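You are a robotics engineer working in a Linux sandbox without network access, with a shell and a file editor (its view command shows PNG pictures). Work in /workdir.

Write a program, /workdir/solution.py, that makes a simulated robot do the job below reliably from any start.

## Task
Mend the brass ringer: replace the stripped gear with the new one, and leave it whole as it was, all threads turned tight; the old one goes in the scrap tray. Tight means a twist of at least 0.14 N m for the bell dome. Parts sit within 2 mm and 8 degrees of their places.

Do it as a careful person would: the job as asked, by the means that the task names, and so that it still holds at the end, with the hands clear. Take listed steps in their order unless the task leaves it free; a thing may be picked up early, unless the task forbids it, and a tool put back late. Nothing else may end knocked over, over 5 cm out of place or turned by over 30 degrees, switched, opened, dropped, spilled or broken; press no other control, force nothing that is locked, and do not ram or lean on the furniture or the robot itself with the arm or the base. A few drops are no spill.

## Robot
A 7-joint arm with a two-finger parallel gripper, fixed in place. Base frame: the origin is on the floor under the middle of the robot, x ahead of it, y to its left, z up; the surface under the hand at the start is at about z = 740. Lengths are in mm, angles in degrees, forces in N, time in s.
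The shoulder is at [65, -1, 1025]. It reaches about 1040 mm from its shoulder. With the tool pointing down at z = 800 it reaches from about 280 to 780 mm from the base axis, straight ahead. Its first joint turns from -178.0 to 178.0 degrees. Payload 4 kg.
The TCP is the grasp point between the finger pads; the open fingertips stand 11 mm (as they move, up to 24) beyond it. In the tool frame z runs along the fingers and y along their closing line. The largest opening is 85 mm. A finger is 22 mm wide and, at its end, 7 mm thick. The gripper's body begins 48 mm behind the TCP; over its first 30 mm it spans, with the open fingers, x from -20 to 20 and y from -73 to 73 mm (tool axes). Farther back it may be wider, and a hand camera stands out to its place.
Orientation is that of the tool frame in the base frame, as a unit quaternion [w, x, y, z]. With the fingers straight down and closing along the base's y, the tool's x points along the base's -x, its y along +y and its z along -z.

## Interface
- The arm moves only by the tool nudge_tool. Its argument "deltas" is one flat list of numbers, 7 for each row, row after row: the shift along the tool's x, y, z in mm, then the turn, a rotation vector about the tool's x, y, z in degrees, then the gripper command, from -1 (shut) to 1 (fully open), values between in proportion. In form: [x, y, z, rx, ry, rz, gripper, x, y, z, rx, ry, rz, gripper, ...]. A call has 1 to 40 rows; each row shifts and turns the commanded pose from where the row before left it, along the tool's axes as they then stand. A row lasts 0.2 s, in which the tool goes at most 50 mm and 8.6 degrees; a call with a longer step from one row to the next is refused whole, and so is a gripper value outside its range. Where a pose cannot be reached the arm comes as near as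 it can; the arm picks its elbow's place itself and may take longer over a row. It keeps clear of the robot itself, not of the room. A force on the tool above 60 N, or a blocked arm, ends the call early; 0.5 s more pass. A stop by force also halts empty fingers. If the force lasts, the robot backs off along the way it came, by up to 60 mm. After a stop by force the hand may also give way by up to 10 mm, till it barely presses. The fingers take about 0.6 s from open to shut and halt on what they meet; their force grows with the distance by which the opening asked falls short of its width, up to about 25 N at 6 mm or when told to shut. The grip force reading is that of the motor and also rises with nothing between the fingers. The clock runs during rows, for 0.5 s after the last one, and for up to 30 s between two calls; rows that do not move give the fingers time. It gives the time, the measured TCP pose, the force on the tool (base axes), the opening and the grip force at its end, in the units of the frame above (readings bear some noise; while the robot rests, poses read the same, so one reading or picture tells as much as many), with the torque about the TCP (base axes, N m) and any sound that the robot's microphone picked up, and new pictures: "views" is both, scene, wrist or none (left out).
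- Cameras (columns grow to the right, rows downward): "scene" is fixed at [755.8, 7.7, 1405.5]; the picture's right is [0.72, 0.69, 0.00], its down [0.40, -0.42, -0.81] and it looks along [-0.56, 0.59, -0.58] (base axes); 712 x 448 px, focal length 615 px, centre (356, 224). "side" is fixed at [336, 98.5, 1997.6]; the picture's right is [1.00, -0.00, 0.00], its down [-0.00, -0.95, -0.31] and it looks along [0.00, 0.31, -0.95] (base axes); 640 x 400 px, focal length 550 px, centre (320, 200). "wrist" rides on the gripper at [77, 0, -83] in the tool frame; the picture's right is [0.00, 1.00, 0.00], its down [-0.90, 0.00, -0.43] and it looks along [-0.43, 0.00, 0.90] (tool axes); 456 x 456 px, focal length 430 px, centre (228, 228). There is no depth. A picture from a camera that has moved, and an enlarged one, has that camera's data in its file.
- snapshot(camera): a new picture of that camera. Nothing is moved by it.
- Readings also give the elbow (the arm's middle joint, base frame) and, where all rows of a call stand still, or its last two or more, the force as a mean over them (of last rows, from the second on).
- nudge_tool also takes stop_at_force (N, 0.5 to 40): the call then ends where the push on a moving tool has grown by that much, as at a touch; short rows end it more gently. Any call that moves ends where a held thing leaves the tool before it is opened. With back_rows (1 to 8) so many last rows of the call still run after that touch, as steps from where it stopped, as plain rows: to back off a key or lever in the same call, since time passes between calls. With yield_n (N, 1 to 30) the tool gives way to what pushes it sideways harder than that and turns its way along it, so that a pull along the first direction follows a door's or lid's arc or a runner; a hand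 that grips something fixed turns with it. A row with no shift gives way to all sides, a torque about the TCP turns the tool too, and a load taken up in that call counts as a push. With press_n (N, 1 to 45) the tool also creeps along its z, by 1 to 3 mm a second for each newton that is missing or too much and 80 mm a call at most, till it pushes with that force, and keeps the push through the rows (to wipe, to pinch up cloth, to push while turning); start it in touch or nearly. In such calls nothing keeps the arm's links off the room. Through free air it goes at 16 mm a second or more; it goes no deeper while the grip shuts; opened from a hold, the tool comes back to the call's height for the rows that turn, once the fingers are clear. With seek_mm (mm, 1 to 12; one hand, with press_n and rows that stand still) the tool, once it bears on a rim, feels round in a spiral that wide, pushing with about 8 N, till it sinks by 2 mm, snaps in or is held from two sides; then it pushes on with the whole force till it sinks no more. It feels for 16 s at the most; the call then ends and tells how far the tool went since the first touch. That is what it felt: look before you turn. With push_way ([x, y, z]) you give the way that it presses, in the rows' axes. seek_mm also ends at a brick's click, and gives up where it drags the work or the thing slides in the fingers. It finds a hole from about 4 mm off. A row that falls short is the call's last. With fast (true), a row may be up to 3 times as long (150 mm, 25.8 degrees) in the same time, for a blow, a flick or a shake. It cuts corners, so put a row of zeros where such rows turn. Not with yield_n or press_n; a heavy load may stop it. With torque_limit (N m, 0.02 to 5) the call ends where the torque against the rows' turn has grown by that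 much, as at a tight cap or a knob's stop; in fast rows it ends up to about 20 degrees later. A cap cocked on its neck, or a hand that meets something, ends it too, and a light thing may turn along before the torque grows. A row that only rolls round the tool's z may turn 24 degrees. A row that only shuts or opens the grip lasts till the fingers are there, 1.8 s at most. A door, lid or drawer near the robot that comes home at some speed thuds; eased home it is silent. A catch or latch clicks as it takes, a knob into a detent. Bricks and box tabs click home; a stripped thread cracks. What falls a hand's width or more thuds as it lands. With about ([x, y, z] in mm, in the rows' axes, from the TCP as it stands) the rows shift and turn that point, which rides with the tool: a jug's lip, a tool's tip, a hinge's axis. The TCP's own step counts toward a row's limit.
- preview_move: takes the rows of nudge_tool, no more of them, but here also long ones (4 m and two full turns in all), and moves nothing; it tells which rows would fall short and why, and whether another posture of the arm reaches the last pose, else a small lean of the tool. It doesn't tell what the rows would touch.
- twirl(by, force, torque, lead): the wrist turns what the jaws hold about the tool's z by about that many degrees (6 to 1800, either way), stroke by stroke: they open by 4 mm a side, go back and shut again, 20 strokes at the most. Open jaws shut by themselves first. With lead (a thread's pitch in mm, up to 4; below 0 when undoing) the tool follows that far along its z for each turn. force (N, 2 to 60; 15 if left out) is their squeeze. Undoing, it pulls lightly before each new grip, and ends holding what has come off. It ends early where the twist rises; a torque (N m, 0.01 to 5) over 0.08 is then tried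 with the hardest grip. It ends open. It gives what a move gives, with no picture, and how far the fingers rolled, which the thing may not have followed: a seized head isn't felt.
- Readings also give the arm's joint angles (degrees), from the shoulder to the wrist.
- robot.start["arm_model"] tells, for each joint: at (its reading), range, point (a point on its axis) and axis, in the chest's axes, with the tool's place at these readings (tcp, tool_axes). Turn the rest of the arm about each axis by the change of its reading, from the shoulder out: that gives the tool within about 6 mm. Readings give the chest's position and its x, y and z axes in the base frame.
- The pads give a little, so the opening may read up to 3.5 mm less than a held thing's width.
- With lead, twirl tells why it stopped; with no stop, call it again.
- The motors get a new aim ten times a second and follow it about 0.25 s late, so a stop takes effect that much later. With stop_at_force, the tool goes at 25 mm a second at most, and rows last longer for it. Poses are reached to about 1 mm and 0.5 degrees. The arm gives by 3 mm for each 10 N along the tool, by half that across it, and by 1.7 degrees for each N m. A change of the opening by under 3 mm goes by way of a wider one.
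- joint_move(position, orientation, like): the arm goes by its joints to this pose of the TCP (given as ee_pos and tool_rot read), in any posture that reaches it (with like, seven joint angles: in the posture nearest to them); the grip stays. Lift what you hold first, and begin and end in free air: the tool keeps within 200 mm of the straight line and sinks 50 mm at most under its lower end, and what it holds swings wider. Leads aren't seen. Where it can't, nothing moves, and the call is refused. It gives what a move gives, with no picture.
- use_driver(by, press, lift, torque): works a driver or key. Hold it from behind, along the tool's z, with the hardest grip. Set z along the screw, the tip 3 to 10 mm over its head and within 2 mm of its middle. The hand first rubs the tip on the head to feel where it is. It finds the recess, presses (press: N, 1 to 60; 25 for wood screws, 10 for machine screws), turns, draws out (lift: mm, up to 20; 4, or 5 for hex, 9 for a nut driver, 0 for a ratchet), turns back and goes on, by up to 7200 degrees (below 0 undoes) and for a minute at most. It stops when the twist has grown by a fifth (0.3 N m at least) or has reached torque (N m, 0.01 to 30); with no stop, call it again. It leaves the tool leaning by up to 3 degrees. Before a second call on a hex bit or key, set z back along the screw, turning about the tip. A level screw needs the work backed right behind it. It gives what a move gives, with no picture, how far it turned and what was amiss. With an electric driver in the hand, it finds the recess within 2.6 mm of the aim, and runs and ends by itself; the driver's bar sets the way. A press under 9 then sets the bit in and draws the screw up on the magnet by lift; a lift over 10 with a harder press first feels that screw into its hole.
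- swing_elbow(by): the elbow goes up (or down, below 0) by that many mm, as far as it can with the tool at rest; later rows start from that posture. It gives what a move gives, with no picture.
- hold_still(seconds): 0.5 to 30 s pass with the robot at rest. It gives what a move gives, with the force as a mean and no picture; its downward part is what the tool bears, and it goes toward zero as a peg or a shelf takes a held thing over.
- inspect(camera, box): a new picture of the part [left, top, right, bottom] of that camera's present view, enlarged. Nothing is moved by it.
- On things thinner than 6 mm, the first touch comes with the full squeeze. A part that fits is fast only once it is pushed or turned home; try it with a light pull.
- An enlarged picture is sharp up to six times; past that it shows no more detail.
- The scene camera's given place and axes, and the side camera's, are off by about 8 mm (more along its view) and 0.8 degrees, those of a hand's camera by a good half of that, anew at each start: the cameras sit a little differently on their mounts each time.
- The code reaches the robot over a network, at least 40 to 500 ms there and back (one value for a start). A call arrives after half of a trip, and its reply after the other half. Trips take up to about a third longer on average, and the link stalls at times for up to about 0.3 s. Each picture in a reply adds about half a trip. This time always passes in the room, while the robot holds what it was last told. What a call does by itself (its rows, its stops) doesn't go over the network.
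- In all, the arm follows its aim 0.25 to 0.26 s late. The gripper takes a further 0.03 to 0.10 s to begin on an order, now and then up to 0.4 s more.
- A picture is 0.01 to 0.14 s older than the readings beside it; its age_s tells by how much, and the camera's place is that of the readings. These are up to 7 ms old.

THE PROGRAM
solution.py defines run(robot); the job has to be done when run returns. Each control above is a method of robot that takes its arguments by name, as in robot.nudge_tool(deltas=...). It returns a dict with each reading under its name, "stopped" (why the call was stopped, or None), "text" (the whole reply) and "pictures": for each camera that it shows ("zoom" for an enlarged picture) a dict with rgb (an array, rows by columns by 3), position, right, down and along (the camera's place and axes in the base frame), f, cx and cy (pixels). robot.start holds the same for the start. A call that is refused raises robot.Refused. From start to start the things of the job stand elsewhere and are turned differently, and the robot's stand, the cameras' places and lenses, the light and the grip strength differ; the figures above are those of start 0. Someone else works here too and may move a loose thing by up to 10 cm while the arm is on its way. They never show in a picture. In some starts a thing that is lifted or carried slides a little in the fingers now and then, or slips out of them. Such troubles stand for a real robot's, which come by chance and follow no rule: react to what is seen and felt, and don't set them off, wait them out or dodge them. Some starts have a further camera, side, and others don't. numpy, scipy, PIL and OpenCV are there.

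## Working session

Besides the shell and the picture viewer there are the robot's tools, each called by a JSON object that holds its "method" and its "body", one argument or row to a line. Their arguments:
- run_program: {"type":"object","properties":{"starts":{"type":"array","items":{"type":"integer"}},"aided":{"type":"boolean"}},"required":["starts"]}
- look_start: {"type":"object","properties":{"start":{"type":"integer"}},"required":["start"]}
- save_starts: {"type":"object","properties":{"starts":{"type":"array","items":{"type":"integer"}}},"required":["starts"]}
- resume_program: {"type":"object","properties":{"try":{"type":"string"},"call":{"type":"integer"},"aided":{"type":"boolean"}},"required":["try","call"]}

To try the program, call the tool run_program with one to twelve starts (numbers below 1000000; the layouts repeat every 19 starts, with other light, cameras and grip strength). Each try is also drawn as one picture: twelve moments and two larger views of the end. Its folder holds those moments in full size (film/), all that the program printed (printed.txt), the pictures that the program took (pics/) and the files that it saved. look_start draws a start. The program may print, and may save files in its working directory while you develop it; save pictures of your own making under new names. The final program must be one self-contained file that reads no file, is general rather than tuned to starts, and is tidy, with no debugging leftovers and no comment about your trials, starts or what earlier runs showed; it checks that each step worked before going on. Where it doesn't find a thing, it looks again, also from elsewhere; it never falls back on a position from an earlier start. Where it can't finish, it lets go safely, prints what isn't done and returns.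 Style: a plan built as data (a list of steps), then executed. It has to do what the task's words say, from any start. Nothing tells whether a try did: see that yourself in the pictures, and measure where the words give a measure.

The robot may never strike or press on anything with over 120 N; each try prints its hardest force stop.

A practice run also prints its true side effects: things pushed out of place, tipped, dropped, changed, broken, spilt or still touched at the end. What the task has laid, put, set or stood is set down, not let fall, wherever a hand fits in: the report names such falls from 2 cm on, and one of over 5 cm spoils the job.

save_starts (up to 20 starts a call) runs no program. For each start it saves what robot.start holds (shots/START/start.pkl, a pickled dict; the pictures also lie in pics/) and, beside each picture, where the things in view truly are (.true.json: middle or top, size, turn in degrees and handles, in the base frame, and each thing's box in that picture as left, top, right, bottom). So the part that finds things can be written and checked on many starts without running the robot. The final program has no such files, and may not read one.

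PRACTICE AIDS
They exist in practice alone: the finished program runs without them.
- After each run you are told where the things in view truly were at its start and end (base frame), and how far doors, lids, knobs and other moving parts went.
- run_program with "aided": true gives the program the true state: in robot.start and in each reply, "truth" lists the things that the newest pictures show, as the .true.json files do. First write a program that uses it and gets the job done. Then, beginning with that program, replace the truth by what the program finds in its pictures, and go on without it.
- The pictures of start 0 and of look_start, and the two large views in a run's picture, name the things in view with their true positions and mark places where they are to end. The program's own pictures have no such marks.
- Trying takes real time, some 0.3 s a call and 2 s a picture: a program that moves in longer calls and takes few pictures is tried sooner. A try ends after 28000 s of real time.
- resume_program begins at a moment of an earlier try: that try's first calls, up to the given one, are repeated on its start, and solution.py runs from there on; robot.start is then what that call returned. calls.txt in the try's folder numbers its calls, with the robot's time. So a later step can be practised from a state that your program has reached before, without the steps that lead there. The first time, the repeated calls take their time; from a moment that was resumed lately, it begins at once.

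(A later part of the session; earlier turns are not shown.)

{"method": "run_program", "body": {
  "starts": [0,3],
  "aided": true
}}

```text
start 0: the program crashed; ended at 25 s after 18 calls; force stops 0; side effects: none; picture: runs/030_start0/film.png
truly, at the start (base frame, mm): new gear middle [302.0, 490.0, 746.0], turned 43.0 degrees; bell dome middle [280.0, 568.0, 826.0], turned 0.0 degrees; scrap tray top [485.0, 533.0, 744.0], turned 0.0 degrees; leaflet middle [293.0, 744.0, 873.0], turned -1.0 degrees
truly, at the end (base frame, mm): new gear middle [302.0, 490.0, 746.0], turned 43.0 degrees; bell dome middle [280.0, 568.0, 826.0], turned 0.0 degrees; scrap tray top [485.0, 533.0, 744.0], turned 0.0 degrees; leaflet middle [293.0, 744.0, 873.0], turned -1.0 degrees; scrap tray middle [485.0, 533.0, 754.0], turned 0.0 degrees; swarf magnet middle [645.0, 503.0, 751.0], turned 0.0 degrees; brush wheel middle [684.0, 588.0, 765.0], turned 0.0 degrees
e "solution.py", line 1248, in g
    t = _time.process_time(); r = f(*a, **k)
                                  ~^^^^^^^^^
  File "solution.py", line 857, in measure
    self.travel(guess.pos, min(tools, key=partial(self.hidden, guess.pos)).rot, height)
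    ~~~~~~~~~~~^^^^^^^^^^^^^^^^^^^^^^^^^^^^^^^^^^^^^^^^^^^^^^^^^^^^^^^^^^^^^^^^^^^^^^^^
  File "solution.py", line 694, in travel
    self.arm.arrive(self.arm.route(*self.way_up(height), (self.aloft(point, rot, height), 40)))
                                    ~~~~~~~~~~~^^^^^^^^
  File "solution.py", line 691, in way_up
    return [(clear, 5), (door, 20), (self.aloft(door.pos, here.rot, height), 30)][here.pos[2] > self.table + TRAVEL - 5:]
           ~~~~~~~~~~~~~~~~~~~~~~~~~~~~~~~~~~~~~~~~~~~~~~~~~~~~~~~~~~~~~~~~~~~~~~^^^^^^^^^^^^^^^^^^^^^^^^^^^^^^^^^^^^^^^^
TypeError: slice indices must be integers or None or have an __index__ method

Traceback (most recent call last):
  File "solution.py", line 1271, in run
    def run(robot): _run(_Robot(robot))
                    ~~~~^^^^^^^^^^^^^^^
  File "solution.py", line 1215, in run
    job.let_go()
    ~~~~~~~~~~^^
  File "solution.py", line 1177, in let_go
    self.rise(LOOKOUT)
    ~~~~~~~~~^^^^^^^^^
  File "solution.py", line 697, in rise
    if self.way_up(height):
       ~~~~~~~~~~~^^^^^^^^
  File "solution.py", line 691, in way_up
    return [(clear, 5), (door, 20), (self.aloft(door.pos, here.rot, height), 30)][here.pos[2] > self.table + TRAVEL - 5:]
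           ~~~~~~~~~~~~~~~~~~~~~~~~~~~~~~~~~~~~~~~~~~~~~~~~~~~~~~~~~~~~~~~~~~~~~~^^^^^^^^^^^^^^^^^^^^^^^^^^^^^^^^^^^^^^^^
TypeError: slice indices must be integers or None or have an __index__ method

start 3: the program ran to its end; ended at 0 s after 2 calls; force stops 0; side effects: none; picture: runs/030_start3/film.png
truly, at the start (base frame, mm): new gear middle [271.0, 391.0, 746.0], turned -52.0 degrees; bell dome middle [330.0, 418.0, 826.0], turned 0.0 degrees; scrap tray top [427.0, 355.0, 744.0], turned -33.0 degrees; leaflet middle [398.0, 576.0, 873.0], turned 1.0 degrees; scrap tray middle [427.0, 355.0, 754.0], turned -33.0 degrees
truly, at the end (base frame, mm): new gear middle [271.0, 391.0, 746.0], turned -52.0 degrees; bell dome middle [330.0, 418.0, 826.0], turned 0.0 degrees; scrap tray top [427.0, 355.0, 744.0], turned -33.0 degrees; leaflet middle [398.0, 576.0, 873.0], turned 1.0 degrees; scrap tray middle [427.0, 355.0, 754.0], turned -33.0 degrees
rist_roll)
                  ~~~~~~~~~~~~~~^^
  File "solution.py", line 742, in find_dome
    views = self.two_views(guess.pos, heading, OVERVIEW, partial(self.arm.zoom, guess.pos, 80))
  File "solution.py", line 812, in two_views
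    self.travel(point + side * rot[:, 1], rot, height)
    ~~~~~~~~~~~^^^^^^^^^^^^^^^^^^^^^^^^^^^^^^^^^^^^^^^
  File "solution.py", line 694, in travel
    self.arm.arrive(self.arm.route(*self.way_up(height), (self.aloft(point, rot, height), 40)))
                                    ~~~~~~~~~~~^^^^^^^^
  File "solution.py", line 691, in way_up
    return [(clear, 5), (door, 20), (self.aloft(door.pos, here.rot, height), 30)][here.pos[2] > self.table + TRAVEL - 5:]
           ~~~~~~~~~~~~~~~~~~~~~~~~~~~~~~~~~~~~~~~~~~~~~~~~~~~~~~~~~~~~~~~~~~~~~~^^^^^^^^^^^^^^^^^^^^^^^^^^^^^^^^^^^^^^^^
TypeError: slice indices must be integers or None or have an __index__ method

Not done: survey the ringer; find the scrap tray and the new gear; unscrew the dome; set the dome aside; set the striker aside; put the stripped gear in the scrap tray; inspect the bare pin; fit the new gear; fit the striker; put the dome on and screw it tight; take the hand away
```

```bash
cd /workdir && ls && sed -n 1,420p sol.py
```

```text
aided.py
body.py
cal.py
dev_tail.py
exp1.py
g.py
head.py
lg.sh
lib0.py
m.py
pics
runs
sheet.py
shots
sol.py
sol_v1.py
solution.py
sq.py
start0
t1.py
t10.py
t11.py
t2.py
t3.py
t30.py
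t31.py
t32.py
t4.py
t5.py
t6.py
t7.py
t8.py
t9.py
u.py
v
vis.py
"""Mend the brass ringer: change its stripped gear and screw the dome tight again.

Things are found by colour and then measured by fitting their edges in pictures of the wrist camera.
Lengths are in mm, angles in degrees. PLAN, at the end, lists the steps of the job.
"""
import itertools
from dataclasses import dataclass
from functools import partial
from typing import Callable

import cv2
import numpy as np
from scipy.ndimage import maximum_filter1d, percentile_filter
from scipy.optimize import least_squares
from scipy.spatial.transform import Rotation

UP = np.array([0.0, 0.0, 1.0])
FLAT = np.array([1.0, 1.0, 0.0])
LEVEL = np.eye(3)

ROUGH_TABLE_Z = 740.0
TRAVEL = 145.0          # height of the TCP over the table that clears the ringer with a part in hand
LOOKOUT = 260.0         # height from which the table is searched
OVERVIEW = 320.0        # height that also clears the leaflet
LAST_LOOK = 28.0        # how far short of a grasp the hand stops to look once more
OPENING = 12.0          # by how much the fingers open beyond a part's width
ROLL_RANGE = 150.0      # how far the hand may point away from the arm's own direction
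DOME_TOP = 97.0         # over the table, when it is tight
THREAD_PITCH = 0.8
THREAD_DEPTH = 3.2
TIGHT = 0.2             # N m, with a margin over the 0.14 asked for
TRIES = 6
SEEN = 0.45             # the least match of a model with a picture that counts as seeing the thing


class Setback(Exception):
    """A step went wrong in a way that another try may mend."""


class Stuck(Exception):
    """The job cannot go on."""


# ---------------------------------------------------------------- geometry

def wrap(angle, period=360):
    return (angle + period / 2) % period - period / 2


def length(v):
    return np.linalg.norm(v, axis=-1)


def unit(v):
    return v / np.maximum(length(v), 1e-9)[..., None]


def heading_of(v):
    return float(np.degrees(np.arctan2(v[1], v[0])))


def toward(heading):
    angle = np.radians(heading)
    return np.stack([np.cos(angle), np.sin(angle), np.zeros_like(angle)], -1)


def turn(vector):
    """The rotation matrix for a rotation vector, or a stack of them."""
    return Rotation.from_rotvec(np.array(vector, float), degrees=True).as_matrix()


def turn_vector(matrix):
    return Rotation.from_matrix(matrix).as_rotvec(degrees=True)


def swing(a, b):
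    """The shortest rotation vector that takes direction a to direction b."""
    normal = np.cross(a, b)
    return unit(normal) * np.degrees(np.arctan2(length(normal), a @ b))


def hand_down(heading, pitch=0.0):
    """The tool pointing down, with its camera's side toward heading."""
    return turn(UP * heading) @ np.diag([1.0, -1.0, -1.0]) @ turn([0, pitch, 0])


def lattice(*axes):
    return np.stack(np.meshgrid(*axes), -1).reshape(-1, len(axes)).astype(float)


def level_grid(centre, half, step):
    x, y = np.meshgrid(*[np.arange(-half, half + step / 2, step)] * 2)
    return centre + np.dstack([x, y, 0 * x])


@dataclass
class Pose:
    pos: np.ndarray
    rot: np.ndarray
    match: float = 0.0      # for a measured pose: how well the pictures bear it out, 0 to 1

    def place(self, points):
        return self.pos + points @ self.rot.T

    def local(self, points):
        return (points - self.pos) @ self.rot

    def __mul__(self, other):
        return Pose(self.place(other.pos), self.rot @ other.rot)

    def inverse(self):
        return Pose(-self.pos @ self.rot, self.rot.T)

    @property
    def axis(self):
        return self.rot[:, 2]

    @property
    def tilt(self):
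        return float(length(swing(UP, self.axis)))

    @property
    def yaw(self):
        return heading_of(turn(swing(self.axis, UP)) @ self.rot[:, 0])


CAMERA = Pose(np.array([77.0, 0.0, -83.4]), turn([0, -25.5, 0]) @ turn(90 * UP))      # in the tool's frame


# ---------------------------------------------------------------- shapes
# An edge model is an array of (point, tangent) pairs. It is made for an eye in the thing's own
# frame, either fine or without the details that would mislead a rough fit.

def circle(radius, z, count, x=0.0, y=0.0):
    angles = (np.arange(count) + 0.5) * 360 / count
    return np.stack([radius * toward(angles) + [x, y, z], toward(angles + 90)], 1)


def polygon(corners, per_side):
    sides = np.roll(corners, -1, 0) - corners
    return np.concatenate([np.stack([corners + (k + 0.5) / per_side * sides, unit(sides)], 1)
                           for k in range(per_side)])


def rectangle(x0, x1, y0, y1, z, per_side):
    return polygon(np.array([[x0, y0, z], [x1, y0, z], [x1, y1, z], [x0, y1, z]], float), per_side)


def flanks(radius, heights, eye, x=0.0):
    """The two outlines of an upright rod."""
    side = radius * toward(heading_of(eye - [x, 0, 0]) + 90)
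    return np.array([[sign * side + [x, 0, z], UP] for sign in (1, -1) for z in heights])


DOME_SKIN = np.concatenate([circle(28, -23, 180)[:, 0]] + [
    circle(28 * np.cos(a), 13.5 * (np.sin(a) - 1), 180)[:, 0] for a in np.linspace(0, 1.5, 16)])
TEETH = polygon(np.array([radius * toward(15.0 * tooth + offset) for tooth in range(24) for radius, offset in
                          ((8.15, -4.6), (9.47, -1.55), (9.47, 1.55), (8.15, 4.6))]), 1)
BOLTS = [(x, y) for x in (-36, 36) for y in (-29, 29)]
KNOB = (19.4, -41.8)
PIN_X = 15.5


def dome_edges(eye, fine):
    sight = unit(DOME_SKIN.mean(0) - eye)
    across = unit(np.cross(sight, [0.3, 0.9, 0.1]))
    outward = toward(np.arange(0.0, 360, 4)) @ np.array([across, np.cross(sight, across), sight])
    rays = (DOME_SKIN - eye) / ((DOME_SKIN - eye) @ sight)[:, None]
    return np.stack([DOME_SKIN[np.argmax(outward @ rays.T, 1)], np.cross(sight, outward)], 1)


def striker_edges(eye, fine):
    washers = [circle(radius, 0, count, x) for x in (-11.5, 11.5) for radius, count in ((6.95, 36), (2.45, 16))]
    return np.concatenate(washers + [circle(18.8, -0.9, 48)])


def gear_edges(eye, fine):
    return np.concatenate([TEETH if fine else circle(8.9, 0, 40), circle(2.15, 0, 24)])


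def tray_edges(eye, fine):
    rim = rectangle(-49.6, 49.6, -39.3, 39.3, 0, 24)
    return rim[length(rim[:, 0]) < 58]


def stand_edges(eye, fine):
    """The ringer below its cup. Its origin is on the table under the post, and x points to the gear's pin."""
    bolts = [circle(4.3, 10.9, 10, *bolt) for bolt in BOLTS]
    return np.concatenate(bolts + [rectangle(-45, 45, -37.7, 37.7, 4, 24), rectangle(-40, -26, -13, 13, 56.5, 5),
                                   circle(8, 68.6, 36, *KNOB)])


def cup_edges(eye, fine):
    """The ringer's empty cup with its post and pin, from a point of the post level with the rim."""
    return np.concatenate([circle(26.8, 0, 60), circle(25.05, 0, 60), circle(4.4, 0, 24), circle(1.5, 21.85, 12),
                           circle(0.97, 6.9, 12, PIN_X), flanks(1.7, np.linspace(-3, 5, 10), eye, PIN_X)])


def block(x0, x1, y0, y1, z0, z1):
    """Points that fill a box."""
    return lattice(*(np.linspace(a, b, int((b - a) / 4) + 2) for a, b in ((x0, x1), (y0, y1), (z0, z1))))


def drum(radius, z0, z1, x=0.0, y=0.0):
    """Points that fill an upright cylinder."""
    return np.concatenate([circle(r, z, int(2 * r) + 1, x, y)[:, 0] for r in np.arange(radius, 0, -5.0)
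                           for z in np.linspace(z0, z1, int((z1 - z0) / 6) + 2)])


CUP_Z = 70.8
CUP_FLOOR = 66.0
RINGER_SOLID = np.concatenate(
    [block(-45, 45, -38, 38, 6, 6), block(-42, -26, -13, 13, 6, 57), block(-26, 46, -11, 11, 34, 56),
     drum(27, 58, CUP_FLOOR), circle(26.5, CUP_Z, 48)[:, 0], drum(2.5, CUP_FLOOR, 93),
     drum(1.7, CUP_FLOOR, 78, PIN_X), drum(8, 65, 69, *KNOB), drum(4, 66, 69, *np.multiply(KNOB, 0.7))]
    + [drum(4.6, 8, 11, *bolt) for bolt in BOLTS])


@dataclass(frozen=True, eq=False)
class Thing:
    """A loose thing. Its origin is the middle of its top."""
    name: str
    edges: Callable
    radius: float
    height: float
    period: float       # the turn about its axis after which it looks the same
    cue: tuple          # weights of log red, green and blue in which it stands out
    tint: tuple         # range of its redness over blueness, against the table's
    width: float = 0.0  # between the pads
    squeeze: float = 0.0    # by how much less the fingers are told to open
    waist: float = 0.0  # depth under the top at which the pads bear
    bite: float = 0.0   # depth under the top to which the fingertips go
    seat: tuple = ()    # where its origin is when it has been put on the ringer
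    lift: float = 0.0   # how far over its seat it comes free of the pin or post

    def solid(self):
        if not self.width:
            return np.concatenate([self.edges(UP, True)[:, 0] - UP * depth for depth in (0, 8, 16)])
        return drum(self.radius, -self.height, 0)


DOME = Thing("dome", dome_edges, 28, 23, 0, (0.3, 0.7, -1), (0.2, 3), 55.5, 8, 17, 20.5, (0, 0, DOME_TOP + THREAD_DEPTH), 3)
STRIKER = Thing("striker", striker_edges, 19, 14, 180, (0, -1, 0), (-1, 0.1), 38, 4, 4, 9.3, (0, 0, 85), 22)
OLD_GEAR = Thing("stripped gear", gear_edges, 9, 12, 15, (0.8, 0.8, -1), (0.08, 3), 16.6, 3.4, 3, 5.6, (PIN_X, 0, 78), 12)
NEW_GEAR = Thing("new gear", gear_edges, 9, 12, 15, (-1, 0, 1.6), (-1, 0.08), 16.6, 3.4, 3, 6.8, (PIN_X, 0, 78), 12)
TRAY = Thing("scrap tray", tray_edges, 50, 28, 180, (1, -1, 0), (0.15, 3))
TRAY_FLOOR = 4.0


def fingertip(gap):
    """How far the fingertips stand beyond the TCP at an opening."""
    return np.sqrt(57.15 ** 2 - (gap / 2 - 5) ** 2) - 32.6


def pad_edges(eye, fine):
    """The inner edges of the fingertips, wide open."""
    return np.array([[[x, y, fingertip(85.2)], [1, 0, 0]] for y in (-42.15, 42.15) for x in np.linspace(-8, 8, 12)])


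def hand_boxes(width):
    """The room that the hand needs to come in and close on a part, as boxes (x0, x1, y0, y1, front z)."""
    tip, half = fingertip(width), (width + OPENING) / 2
    fingers = [(-11, 11, *sorted((side * width / 2, side * (half + thick))), front)
               for side in (1, -1) for thick, front in ((7.5, tip), (17, tip - 6))]
    return np.array(fingers + [(-20, 20, -half - 32, half + 32, tip - 34), (-20, 20, -66, 66, -48),
                               (-44, 44, -44, 44, -72), (55, 100, -20, 20, -58), (-90, 90, -90, 90, -150)])


def clearances(boxes, points):
    """The distance from each box to the nearest of the points, below zero for a point inside."""
    x, y, z = points.T[:, None, :]
    x0, x1, y0, y1, front = boxes.T[:, :, None]
    outside = np.stack([np.maximum(x0 - x, x - x1), np.maximum(y0 - y, y - y1), z - front], -1)
    return (length(np.maximum(outside, 0)) + np.minimum(outside.max(-1), 0)).min(1, initial=99)


# ---------------------------------------------------------------- vision

FINE = 0.6      # a fit that looks no farther than this for edges uses the fine model


def blur(image, sigma):
    return cv2.GaussianBlur(image, (0, 0), max(sigma, 0.6))


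def read_pixels(image, pixels):
    return cv2.remap(image, pixels.astype(np.float32), None, cv2.INTER_LINEAR, borderMode=cv2.BORDER_REPLICATE)


class View:
    """A picture together with the place of its camera, corrected by how that sits on its mount."""

    def __init__(self, picture, mount=np.zeros(6)):
        self.tone = picture["rgb"].astype(np.float32) + 20
        self.size = np.array(self.tone.shape[1::-1])
        self.f = picture["f"]
        self.centre = np.array([picture["cx"], picture["cy"]]) - 0.5
        axes = np.column_stack([picture["right"], picture["down"], picture["along"]])
        self.given = Pose(np.array(picture["position"], float), Rotation.from_matrix(axes).as_matrix())
        self.remount(mount)

    def remount(self, mount):
        self.eye = self.given * Pose(mount[:3], turn(mount[3:6]))

    def project(self, points):
        seen = self.eye.local(points)
        return self.centre + self.f * seen[..., :2] / np.maximum(seen[..., 2:], 1e-3)

    def on_level(self, pixels, z):
        flat = (pixels - self.centre) / self.f
        rays = np.concatenate([flat, np.ones_like(flat[..., :1])], -1) @ self.eye.rot.T
        return self.eye.pos + rays * (z - self.eye.pos[2]) / rays[..., 2:]

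    def scale(self, point):
        """Pixels to a millimetre at a point."""
        return self.f / max(self.eye.local(point)[2], 1.0)

    def shows(self, points, margin=2):
        pixels = self.project(points)
        return np.all((pixels > margin) & (pixels < self.size - margin), -1)

    def colours(self, points):
        """Log red, green and blue at a grid of points."""
        return np.log(read_pixels(self.tone, self.project(points)))


def edge_pixels(view, edges, pos, rot):
    """The pixels of a model's edges and their normals in the picture, for one pose or a stack of them."""
    points = pos[..., None, :] + edges[:, 0] @ np.swapaxes(rot, -1, -2)
    pixels = view.project(points)
    along = unit(view.project(points + 0.1 * edges[:, 1] @ np.swapaxes(rot, -1, -2)) - pixels)
    return pixels, along[..., ::-1] * [1, -1]


def edge_match(view, edges, pos, rot, grain):
    """For a stack of poses: how well the picture's edges run along the model's, from 0 (by chance) to 1."""
    sigma = max(grain * view.scale(pos.mean(0)), 0.9)
    soft = np.log(blur(view.tone, sigma))
    gx, gy = (cv2.Sobel(soft, -1, *order, scale=sigma / 8) for order in ((1, 0), (0, 1)))
    xx, yy, xy = ((a * b).mean(-1) for a, b in ((gx, gx), (gy, gy), (gx, gy)))
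    ways, matches = np.dstack([xx - yy, 2 * xy]) / (xx + yy + 0.015 ** 2)[..., None], []
    for k in range(0, len(pos), 2000):
        pixels, normals = edge_pixels(view, edges, pos[k:k + 2000], rot[k:k + 2000])
        seen, nx, ny = read_pixels(ways, pixels), normals[..., 0], normals[..., 1]
        matches.append((seen[..., 0] * (nx * nx - ny * ny) + seen[..., 1] * 2 * nx * ny).mean(-1))
    return np.concatenate(matches)


def nearest_edges(view, edges, pose, reach):
    """For each edge of a model: its normal, the clearest edge within reach along that, and its weight."""
    pixels, normals = edge_pixels(view, edges, pose.pos, pose.rot)
    span = max(reach * view.scale(pose.pos), 2.0)
    steps = np.linspace(-span, span, 25)
    soft = blur(view.tone, span / 6)
    line = pixels[:, None] + steps[:, None] * normals[:, None]
    outer, inner = (read_pixels(soft, line + side * max(span / 6, 0.8) * normals[:, None]) for side in (1, -1))
    change = length(outer - inner) / outer.mean((1, 2))[:, None]
    before, here, after = change[:, :-2], change[:, 1:-1], change[:, 2:]
    peaks = np.sqrt(here) * ((here >= before) & (here > after)) * np.exp(-(steps[1:-1] / span) ** 2)
    best = np.arange(len(pixels)), peaks.argmax(1)
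    found = (peaks[best] > 0) & view.shows(pose.place(edges[:, 0]), span)
    between = found * (before - after)[best] / np.minimum(2 * (before - 2 * here + after)[best], -1e-6)
    shift = steps[1:-1][best[1]] + between * (steps[1] - steps[0])
    return normals, pixels + shift[:, None] * normals, found * np.minimum(here[best] / 0.12, 1)


def refine(model, views, guess, spread, reaches, frame=LEVEL):
    """Pull a pose onto the edges in the views. spread tells how freely it may shift and turn along frame's axes."""
    def moved(change):
        return guess.pos + change[..., :3] @ frame.T, turn(change[..., 3:] @ frame.T) @ guess.rot

    change, stiffness = np.zeros(6), 1 / np.square(spread)
    for reach in reaches:
        pose, found = Pose(*moved(change)), []
        for view in views:
            edges = model(pose.local(view.eye.pos), reach <= FINE)
            normals, targets, weights = nearest_edges(view, edges, pose, reach)
            pixels, _ = edge_pixels(view, edges, *moved(change + 0.01 * np.eye(7, 6, -1)))
            misses = ((targets - pixels) * normals).sum(-1) / view.scale(pose.pos)
            found.append((100 * (misses[0] - misses[1:]).T, misses[0], weights))
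        slope, miss, weight = map(np.concatenate, zip(*found))
        step = np.zeros(6)
        for _ in range(5):
            trust = weight / (1 + ((miss - slope @ step) / (0.3 * reach)) ** 2) ** 2 / reach ** 2
            step = np.linalg.solve(slope.T * trust @ slope + np.diag(stiffness),
                                   slope.T @ (trust * miss) - stiffness * change)
        change = change + step
    pose = Pose(*moved(change))
    pose.match = min(edge_match(view, model(pose.local(view.eye.pos), True), pose.pos[None], pose.rot[None],
                                reaches[-1] / 2)[0] for view in views)
    return pose


def likeliest(model, views, guess, shifts, turns, grain, count=1):
    """Of the guess under all these shifts and turns, the few distinct poses that match the views best."""
    pairs = lattice(np.arange(len(shifts)), np.arange(len(turns))).astype(int)
    pos, rot = (guess.pos + shifts)[pairs[:, 0]], (turns @ guess.rot)[pairs[:, 1]]
    score = sum(edge_match(view, model(guess.local(view.eye.pos), grain < FINE / 2), pos, rot, grain) for view in views)
    poses = []
    for _ in range(count):
        best = score.argmax()
        poses.append(Pose(pos[best], rot[best]))
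        score[(length(pos - pos[best]) < 3 * grain) & (length(rot - rot[best]).max(-1) < 0.3)] = -9
    return poses


def fit(thing, views, guess, within, spread, leans=np.zeros((1, 3)), spin=90, frame=LEVEL):
    """The pose of a thing near a guess. It is sought within these shifts, leans and spins along frame's axes."""
    grain = max(0.6, thing.radius / 30)
    steps = np.array([1.7, 1.7, 3.4]) * grain
    shifts = lattice(*(step * np.arange(-(most // step), most // step + 1) for most, step in zip(within, steps)))
    spins = np.arange(-spin, spin + 1, 6.0) if thing.period == 180 else np.zeros(1)
    turns = (turn(leans @ frame.T)[:, None] @ turn(spins[:, None] * guess.axis)).reshape(-1, 3, 3)
    poses = []
    for pose in likeliest(thing.edges, views, guess, shifts @ frame.T, turns, grain, 4):
        pose = refine(thing.edges, views, pose, spread, [2.5 * grain, 1.6 * grain, 1.2 * grain], frame)
        if thing.period == 15:
            nudges = lattice([-0.4, 0, 0.4], [-0.4, 0, 0.4], [0]) @ pose.rot.T
            pose, = likeliest(thing.edges, views, pose, nudges, turn(np.arange(-7.5, 7.5, 1.5)[:, None] * pose.axis), 0.2)
        poses.append(refine(thing.edges, views, pose, spread, np.array([0.8, 0.7, 0.5, 0.4]) * grain, frame))
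```

```bash
cd /workdir && sed -n 420,860p sol.py
```

```text
        poses.append(refine(thing.edges, views, pose, spread, np.array([0.8, 0.7, 0.5, 0.4]) * grain, frame))
    return max(poses, key=lambda pose: pose.match)


def blobs(thing, views, centre, half):
    """Places on centre's level where a patch of the thing's size stands out in its colour, best first."""
    grid, scores = level_grid(centre, half, thing.radius / 8), []
    for view in views:
        colours = view.colours(grid)
        cue = colours @ np.float32(thing.cue)
        inside, soft = blur(cue, 3.2), blur(cue, 1.5)
        around = [np.roll(soft, np.round(13 * toward(h)[:2]).astype(int), (0, 1)) for h in np.arange(0.0, 360, 30)]
        score = (inside - np.sort(around, 0)[-3]) * view.shows(grid)
        if thing is DOME:       # polished brass is shaded all over, and a printed dome is flat
            shading = cv2.morphologyEx(colours[..., 1], cv2.MORPH_GRADIENT, np.ones((3, 3)))
            score *= (inside > np.median(cue) + 0.2) * np.minimum(percentile_filter(shading, 20, 9) / 0.08, 1) ** 2
        scores.append(score)
    score = np.sort(scores, 0)[-2:].min(0)
    peaks = (score > 0.05) & (score == cv2.dilate(score, np.ones((15, 15))))
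    return list(grid[peaks][np.argsort(-score[peaks])])


def redness(view, points):
    colours = view.colours(points[None])[0]
    return float(np.median(colours[:, 0] - colours[:, 2]))


def table_texture(view, grid):
    """The fine pattern that a view shows on a level grid, and where that is faint enough to be bare table."""
    shade = view.colours(grid).mean(-1)
    pattern = blur(shade, 1) - blur(shade, 3.5)
    return pattern, view.shows(grid) & (abs(pattern) < 0.075)


def texture_matches(views, centre, reach):
    """For each two views, the pixels at which they show the same patches of the table."""
    step, half = 0.8, 16
    grid, slack = level_grid(centre, 190, step), int(reach / step) + 1
    patterns, plain = zip(*(table_texture(view, grid) for view in views))
    usable = [cv2.erode(mask.astype(np.uint8), np.ones((2 * half + 5,) * 2)) for mask in plain]
    places = range(half + slack, len(grid) - half - slack, 20)
    for i, j in itertools.combinations(range(len(views)), 2):
        pairs = []
        for row, col in itertools.product(places, places):
            if not (usable[i][row, col] and usable[j][row, col]):
                continue
            patch, field = (np.clip(patterns[k][row - r:row + r + 1, col - r:col + r + 1], -0.075, 0.075)
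                            for k, r in ((i, half), (j, half + slack)))
            score = cv2.matchTemplate(field, patch, cv2.TM_CCOEFF_NORMED)
            _, best, _, (u, v) = cv2.minMaxLoc(score)
            if best > 0.55 and 0 < u < 2 * slack and 0 < v < 2 * slack:
                du, dv = ((a - c) / (2 * (a - 2 * b + c) - 1e-9) for a, b, c in (score[v, u - 1:u + 2], score[v - 1:v + 2, u]))
                pairs.append([grid[row, col], grid[row, col] + step * np.array([u - slack + du, v - slack + dv, 0])])
        if pairs:
            first, second = np.swapaxes(pairs, 0, 1)
            yield views[i], views[i].project(first), views[j], views[j].project(second)


def calibrate(views, centre):
    """How the wrist camera sits on its mount, and the table's height: what makes the views agree on the table."""
    def disagreement(guess):
        for view in views:
            view.remount(guess)
        z = centre[2] + guess[6]
        gaps = [(a.on_level(at_a, z) - b.on_level(at_b, z))[:, :2].ravel() for a, at_a, b, at_b in matches]
        return np.concatenate(gaps + [guess / [30, 30, 30, 5, 5, 5, 100]])

    guess = np.zeros(7)
    for reach, loss in ((28, "soft_l1"), (6, "cauchy"), (3, "cauchy")):
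        matches = list(texture_matches(views, centre + UP * guess[6], reach))
        guess = least_squares(disagreement, guess, loss=loss, f_scale=0.3).x
        gaps = abs(disagreement(guess))
    if len(gaps) < 200 or np.median(gaps) > 0.5:
        raise Setback("the views do not agree on the table")
    errors = []
    for view in views:      # the table tells the camera's depth on the hand only roughly, and the fingers tell it well
        tool = view.given * CAMERA.inverse()
        pads = refine(pad_edges, [view], tool, (0.01, 1, 5, 0.01, 0.01, 0.01), (2, 1.5, 1, 0.7, 0.6), tool.rot)
        errors.append(tool.local(pads.pos)[2])
    guess[:3] -= np.median(errors) * CAMERA.rot[2]
    for view in views:
        view.remount(guess)
    return guess[:6], centre[2] + guess[6] + np.median(errors)


def bare_table(views, grid):
    """Where on a grid at the table's level two views show the same faint pattern, so that nothing stands there."""
    layers = []
    for view in views:
        pattern, plain = table_texture(view, grid)
        layers.append((pattern, blur(pattern ** 2, 5) + 1e-9, cv2.erode(plain.astype(np.uint8), np.ones((9, 9))) > 0))
    bare = np.zeros(grid.shape[:2], bool)
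    for (a, power_a, plain_a), (b, power_b, plain_b) in itertools.combinations(layers, 2):
        bare |= plain_a & plain_b & (blur(a * b, 5) > 0.6 * np.sqrt(power_a * power_b))
    kernel = np.ones((13, 13), np.uint8)
    return cv2.morphologyEx(cv2.morphologyEx(bare.astype(np.uint8), cv2.MORPH_OPEN, kernel), cv2.MORPH_CLOSE, kernel)


# ---------------------------------------------------------------- the robot

class Arm:
    """Moves the tool to poses in the base frame, and takes pictures with its camera."""

    def __init__(self, robot):
        self.robot = robot
        self.opening = 85.0
        self.held = None
        self.offset = np.zeros(3)       # from the tool's readings to the frame of the camera's
        self.note(robot.start)
        model = robot.start["arm_model"]
        base, shoulder, _, elbow, _, wrist, _ = np.add(robot.start["chest position"], model["point"])
        self.base = base * FLAT
        self.shoulder = self.base + UP * shoulder[2]
        self.span = length(elbow - shoulder) + length(wrist - elbow) - 25
        self.hand_length = length(np.subtract(model["tcp"], model["point"][5]))
        self.mount = np.zeros(6)
        self.lens = View(robot.start["pictures"]["wrist"])

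    def note(self, reply):
        w, x, y, z = reply["tool_rot"]
        self.tool = Pose(self.offset + reply["ee_pos"], Rotation.from_quat([x, y, z, w]).as_matrix())
        self.aim = self.tool        # the commanded pose, as well as it is known
        self.gap = reply["finger_gap"]
        self.wrist_roll = reply["joint angles"][6]
        self.reply = reply
        if self.held and self.gap < self.opening + 1.2:
            lost, self.held = self.held, None
            raise Setback(f"the {lost.name} has left the fingers")
        return reply.get("stopped")

    def nudge(self, rows, **options):
        """Run rows of shifts and turns in the tool's axes. Returns why they stopped early, if they did."""
        for first in range(0, len(rows), 40):
            deltas = [float(value) for row in rows[first:first + 40] for value in (*row, self.opening / 42.5 - 1)]
            stopped = self.note(self.robot.nudge_tool(deltas=deltas, **options))
            if stopped:
                return stopped
        return None

    def follow(self, poses, **options):
        """Move through poses, one to a row."""
        steps = [a.inverse() * b for a, b in zip([self.aim] + poses, poses)]
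        stopped = self.nudge([[*step.pos, *turn_vector(step.rot)] for step in steps], **options)
        if not stopped and "yield_n" not in options:
            error = poses[-1].inverse() * self.tool
            trust = 0.2 if length(error.pos) < 4 else 1.0
            self.aim = poses[-1] * Pose(trust * error.pos, turn(trust * turn_vector(error.rot)))
        return stopped

    def azimuth(self, point):
        return heading_of(point - self.base)

    def roll(self, point, heading):
        """About how far the last joint is turned when the hand has this heading at a point."""
        return wrap(heading - self.azimuth(point))

    def easy_heading(self, point, heading):
        """The heading nearest to this one that the wrist can take at a point."""
        return self.azimuth(point) + np.clip(self.roll(point, heading), -ROLL_RANGE, ROLL_RANGE)

    def overreach(self, tool):
        """By how much a pose of the tool is too far off for the arm."""
        return max(length(tool.pos - self.hand_length * tool.axis - self.shoulder) - self.span, 0)

    def nearest(self, pos, rot):
        """The position nearest to this one, on its level, that the tool can take."""
        inward = toward(self.azimuth(pos) + 180)
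        return next((pos + way * inward for way in range(0, 400, 4) if not self.overreach(Pose(pos + way * inward, rot))), pos)

    def leg(self, here, there, step):
        """Poses on an arc round the base, with the hand rolling the way round that its last joint allows."""
        def polar(pose):
            lean = swing(-UP, pose.axis)
            roll = self.roll(pose.pos, heading_of(turn(-lean) @ pose.rot[:, 0]))
            return np.array([self.azimuth(pose.pos), length((pose.pos - self.base) * FLAT), pose.pos[2], roll, *lean])

        start = polar(here)
        start[3] = self.wrist_roll + wrap(start[3] - self.wrist_roll)
        change = polar(there) - start
        if abs(wrap(change[3])) < 20:
            change[3] = wrap(change[3])
        distance = length([np.radians(change[0]) * (start[1] + max(change[1], 0)), *change[1:3]])
        count = int(np.ceil(max(distance / step, (abs(change[0] + change[3]) + length(change[4:])) / 8, 1)))
        return [Pose(self.base + radius * toward(azimuth) + UP * z, turn(lean) @ hand_down(azimuth + roll))
                for azimuth, radius, z, roll, *lean in np.linspace(start, start + change, count + 1)[1:]]

    def route(self, *stops):
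        """The poses of a way through (pose, length of a row) pairs."""
        poses = [self.aim]
        for pose, step in stops:
            poses += self.leg(poses[-1], pose, step)
        return poses[1:]

    def go(self, pos, rot=None, step=40.0, **options):
        return self.follow(self.route((Pose(pos, self.aim.rot if rot is None else rot), step)), **options)

    def arrive(self, poses, **options):
        """A move that has to get to its end."""
        stopped = self.follow(poses, **options)
        if stopped or length(poses[-1].pos - self.tool.pos) > 10:
            raise Setback(f"the hand did not get to {np.round(poses[-1].pos)} ({stopped or 'out of reach'})")

    def settle(self, pos, tolerance):
        """Take out the small error that a move leaves."""
        for _ in range(4):
            error = pos - self.tool.pos
            if length(error) < tolerance:
                return
            self.go(self.aim.pos + 0.5 * error)

    def fingers(self, opening):
        aim, self.opening = self.aim, min(opening, 85)
        self.nudge([[0] * 6] * 2)
        self.aim = aim

    def look(self):
        return View(self.robot.snapshot(camera="wrist")["pictures"]["wrist"], self.mount)

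    def zoom(self, point, radius):
        """An enlarged picture of the space round a point."""
        lens = self.lens
        lens.given = self.tool * CAMERA
        lens.remount(self.mount)
        size = int(np.clip(2 * radius * lens.scale(point), lens.size.min() / 6, lens.size.min()))
        left, top = (int(v) for v in np.clip(lens.project(point) - size / 2, 0, lens.size - size))
        reply = self.robot.inspect(camera="wrist", box=[left, top, left + size, top + size])
        return View(reply["pictures"]["zoom"], self.mount)


# ---------------------------------------------------------------- the job

LEANS = np.array([tilt * toward(h) for tilt in (16, 32, 46) for h in np.arange(0.0, 360, 720 / tilt ** 0.9)])
MAP_HALF = 480


class Job:
    """What is known of the bench, and the steps of the work."""

    def __init__(self, robot):
        self.robot = robot
        self.arm = Arm(robot)
        self.table = ROUGH_TABLE_Z
        self.ringer = None
        self.undone = 0.0       # how far the dome stands over its tight place on the thread
        self.places = {}        # where each loose thing was last seen or put
        self.dome_is_off = False
        self.grasp = None       # the held part's pose in the tool's frame
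        self.survey_views = []
        self.map = None         # a grid of points on the table
        self.bare = None        # which of them are known to be clear
        self.table_redness = 0.0

    # ---- getting about

    def above(self, point, height):
        return point * FLAT + UP * (self.table + height)

    def doorstep(self, tool, height):
        """Where the hand begins or ends the straight way along its own axis to a pose, no higher than height."""
        way = np.clip((self.table + height - tool.pos[2]) / max(-tool.axis[2], 0.1), 0, 70)
        return Pose(self.arm.nearest(tool.pos - way * tool.axis, tool.rot), tool.rot)

    def aloft(self, point, rot, height):
        return Pose(self.arm.nearest(self.above(point, height), rot), rot)

    def way_up(self, height):
        """Stops that draw the hand back along its own axis, slowly at first, and take it at least this high."""
        here = self.arm.aim
        if here.pos[2] > self.table + height - 5:
            return []
        clear, door = self.doorstep(here, here.pos[2] - self.table + 20), self.doorstep(here, height)
        return [(clear, 5), (door, 20), (self.aloft(door.pos, here.rot, height), 30)][here.pos[2] > self.table + TRAVEL - 5:]

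    def travel(self, point, rot, height=TRAVEL):
        self.arm.arrive(self.arm.route(*self.way_up(height), (self.aloft(point, rot, height), 40)))

    def rise(self, height=TRAVEL):
        if self.way_up(height):
            self.arm.arrive(self.arm.route(*self.way_up(height)))

    def in_reach(self, points):
        return abs(length((points - self.arm.base) * FLAT) - 540) < 290

    def work_heading(self):
        """The heading at which the fingers close across the line from post to pin."""
        yaw = self.ringer.yaw
        return yaw if abs(self.arm.roll(self.ringer.pos, yaw)) < ROLL_RANGE - 10 else yaw + 180

    def headings(self, point):
        """The headings that the hand can take at a point, the handiest first."""
        headings = self.work_heading() + np.array(sorted(range(-165, 181, 15), key=abs))
        return headings[abs(self.arm.roll(point, headings)) < ROLL_RANGE]

    def seat(self, part):
        return self.ringer * Pose(np.array(part.seat, float), LEVEL)

    # ---- the ringer and the table

    def domes_in(self, view):
        """Where a picture seems to show the dome on the ringer, likeliest first."""
        spots = [spot for spot in blobs(DOME, [view], UP * (self.table + 88), 850) if self.in_reach(spot)][:5]
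        poses = [fit(DOME, [view], Pose(spot + 9 * UP, LEVEL), (24, 24, 0), (9, 9, 9, 0.1, 0.1, 0.1)) for spot in spots]
        ranked = sorted(enumerate(poses), key=lambda entry: 0.08 * entry[0] - entry[1].match)
        return [pose for _, pose in ranked if pose.match > SEEN]

    def dome_sightings(self):
        """Guesses at the dome's place: from the fixed cameras, and then from all round the robot."""
        arm = self.arm
        cameras = [name for name in ("scene", "side") if name in self.robot.start["pictures"]]
        for azimuth in [None] + sorted(np.arange(-100.0, 101, 40), key=lambda a: abs(a - arm.azimuth(arm.tool.pos))):
            views = []
            if azimuth is not None:
                self.travel(arm.base + 460 * toward(azimuth), hand_down(azimuth + ROLL_RANGE), OVERVIEW)
                views.append(arm.look())
            views += [View(self.robot.snapshot(camera=name)["pictures"][name]) for name in cameras]
            for view in views:
                yield from self.domes_in(view)[:1]

    def find_dome(self):
        for guess in self.dome_sightings():
            guess.pos = self.above(guess.pos, DOME_TOP)
            heading = self.arm.azimuth(guess.pos) + 135 * np.sign(self.arm.wrist_roll)
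            views = self.two_views(guess.pos, heading, OVERVIEW, partial(self.arm.zoom, guess.pos, 80))
            dome = fit(DOME, views, guess, (36, 36, 14), (9, 9, 9, 0.1, 0.1, 0.1))
            if dome.match > 0.55 and abs(dome.pos[2] - guess.pos[2]) < 25:
                return dome
        raise Stuck("the ringer is nowhere to be seen")

    def survey(self):
        """Look at the ringer from all sides, for the camera's mount, the ringer's place and a map of the table."""
        arm = self.arm
        dome, sense = self.find_dome(), np.sign(arm.wrist_roll)
        views, offsets = [], []
        for roll, height, pitch in ((135, 260, 0), (45, 260, 0), (-45, 260, 0), (-135, 260, 0), (-90, 170, 20), (90, 170, -20)):
            self.travel(dome.pos, hand_down(arm.azimuth(dome.pos) + sense * roll, pitch), height)
            views.append(arm.look())
            offsets.append(views[-1].given.pos - arm.tool.place(CAMERA.pos))
        arm.mount, self.table = calibrate(views, self.above(dome.pos, 0))
        arm.offset = arm.offset + np.mean(offsets, 0)
        arm.note(arm.reply)

        dome = fit(DOME, views, Pose(self.above(dome.pos, DOME_TOP), LEVEL), (16, 16, 0), (9, 9, 5, 0.1, 0.1, 0.1))
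        self.table = dome.pos[2] - DOME_TOP
        yaws = turn(np.arange(0.0, 360, 1.5)[:, None] * UP)
        stand, = likeliest(stand_edges, views, Pose(self.above(dome.pos, 0), LEVEL), np.zeros((1, 3)), yaws, 1.0)
        self.ringer = refine(stand_edges, views, stand, (0.02, 0.02, 0.02, 0.01, 0.01, 3), (2, 1.5, 1, 1))
        if dome.match < SEEN:
            raise Setback("the ringer does not look as it should")
        self.places = {DOME: dome, STRIKER: self.seat(STRIKER), OLD_GEAR: self.seat(OLD_GEAR)}

        self.survey_views = views
        self.map = level_grid(self.ringer.pos, MAP_HALF, 1.0)
        self.bare = bare_table(views, self.map)
        self.table_redness = redness(views[0], self.map[(self.bare > 0) & views[0].shows(self.map)][::20])

    def distance_to(self, mask):
        """For each point of the map, how far it is from the nearest one that is marked."""
        return cv2.distanceTransform((mask == 0).astype(np.uint8), cv2.DIST_L2, 5)

    def on_plate(self, points, margin=0):
        return np.all(abs(self.ringer.local(points))[..., :2] < np.add((45, 38), margin), -1)

    def hidden(self, point, tool):
        """Whether the ringer stands between a point and the camera when the tool is at this pose."""
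        sight, solid = unit(tool.place(CAMERA.pos) - point), self.ringer.place(RINGER_SOLID) - point
        return np.any((solid @ sight > 25) & (length(np.cross(solid, sight)) < 11))

    def known_ground(self):
        """The map's points that are bare table or lie under the ringer or a thing that has been seen."""
        known = (self.bare > 0) | self.on_plate(self.map, 16)
        for thing, pose in self.places.items():
            known |= length((self.map - pose.pos) * FLAT) < 1.3 * thing.radius + 10
        return known

    def free_spot(self, part):
        """A place on the bare table near the ringer with room all round."""
        room = np.minimum(self.distance_to(self.bare == 0), length(self.map - self.ringer.pos) - 65)
        for thing, pose in self.places.items():
            if thing is not part:
                room = np.minimum(room, length((self.map - pose.pos) * FLAT) - 1.3 * thing.radius)
        far = np.maximum(length((self.map - self.arm.base) * FLAT) - 580, 0)
        worth = np.minimum(room, part.radius + 32) - 0.06 * length(self.map - self.ringer.pos) - 0.2 * far
        best = np.unravel_index(np.where(self.in_reach(self.map), worth, -99).argmax(), room.shape)
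        if room[best] < part.radius + 8:
            raise Stuck(f"there is no room on the table for the {part.name}")
        return self.map[best]

    # ---- finding loose things

    def two_views(self, point, heading, height, take_picture):
        rot, views = hand_down(self.arm.easy_heading(point, heading)), []
        for side in (-40, 40):
            self.travel(point + side * rot[:, 1], rot, height)
            views.append(take_picture())
        return views

    def spots(self, thing, views):
        """Where these views seem to show a thing, on the table or in the ringer's cup."""
        off_table = self.distance_to(self.known_ground())
        on_table = []
        for spot in blobs(thing, views, self.above(self.ringer.pos, 0.8 * thing.height), MAP_HALF - 10):
            col, row, _ = np.round(spot - self.map[0, 0]).astype(int)
            if off_table[row, col] < thing.radius + 15 and self.in_reach(spot):
                on_table.append(self.above(spot, thing.height))
        in_cup = blobs(thing, views, self.above(self.ringer.pos, CUP_FLOOR + thing.height), 50) if thing.width else []
        for spot in sorted(on_table[:10], key=self.on_plate) + in_cup[:2]:
            pose = Pose(spot, LEVEL)
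            if any(view.shows(spot) and self.has_colour(thing, pose, view) for view in views):
                yield pose

    def has_colour(self, thing, pose, view):
        low, high = thing.tint
        return low < redness(view, pose.place(circle(0.6 * thing.radius, 0, 24)[:, 0])) - self.table_redness < high

    def guesses(self, thing):
        """Where to look for a thing: where it was, then what shows from ever farther places over the table."""
        if thing in self.places:
            yield self.places[thing]
        else:
            yield from itertools.islice(self.spots(thing, self.survey_views), 2)
        last, visited = self.places.get(thing, self.ringer).pos, []
        for count in range(10):
            if count % 2 == 0:
                places = self.map[::16, ::16][self.known_ground()[::16, ::16]]
                places = [p for p in places[self.in_reach(places)] if all(length(p - v) > 150 for v in visited)]
                if not places:
                    return
                visited.append(min(places, key=lambda p: length((p - last) * FLAT)))
            heading = self.arm.easy_heading(visited[-1], self.ringer.yaw + 180 * count)
            views = self.two_views(visited[-1] + 40 * toward(heading), heading, LOOKOUT, self.arm.look)
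            self.bare |= bare_table(views, self.map)
            yield from itertools.islice(self.spots(thing, views), 3)

    def measure(self, thing, guess):
        """The pose of a thing from a close view, or None if it is not near the guess."""
        height = max(TRAVEL, guess.pos[2] - self.table + 70) if thing.width else LOOKOUT - 50
        tools = [Pose(self.above(guess.pos, height), hand_down(heading)) for heading in self.headings(guess.pos)]
        self.travel(guess.pos, min(tools, key=partial(self.hidden, guess.pos)).rot, height)
        views = [self.arm.zoom(guess.pos, 1.3 * thing.radius + 12)]
        slack, spread = 7 + 0.2 * thing.radius, (5, 5, 5, 10, 10, 10)
        pose = fit(thing, views, Pose(guess.pos, turn(UP * guess.yaw)), (slack, slack, 0), spread)
```

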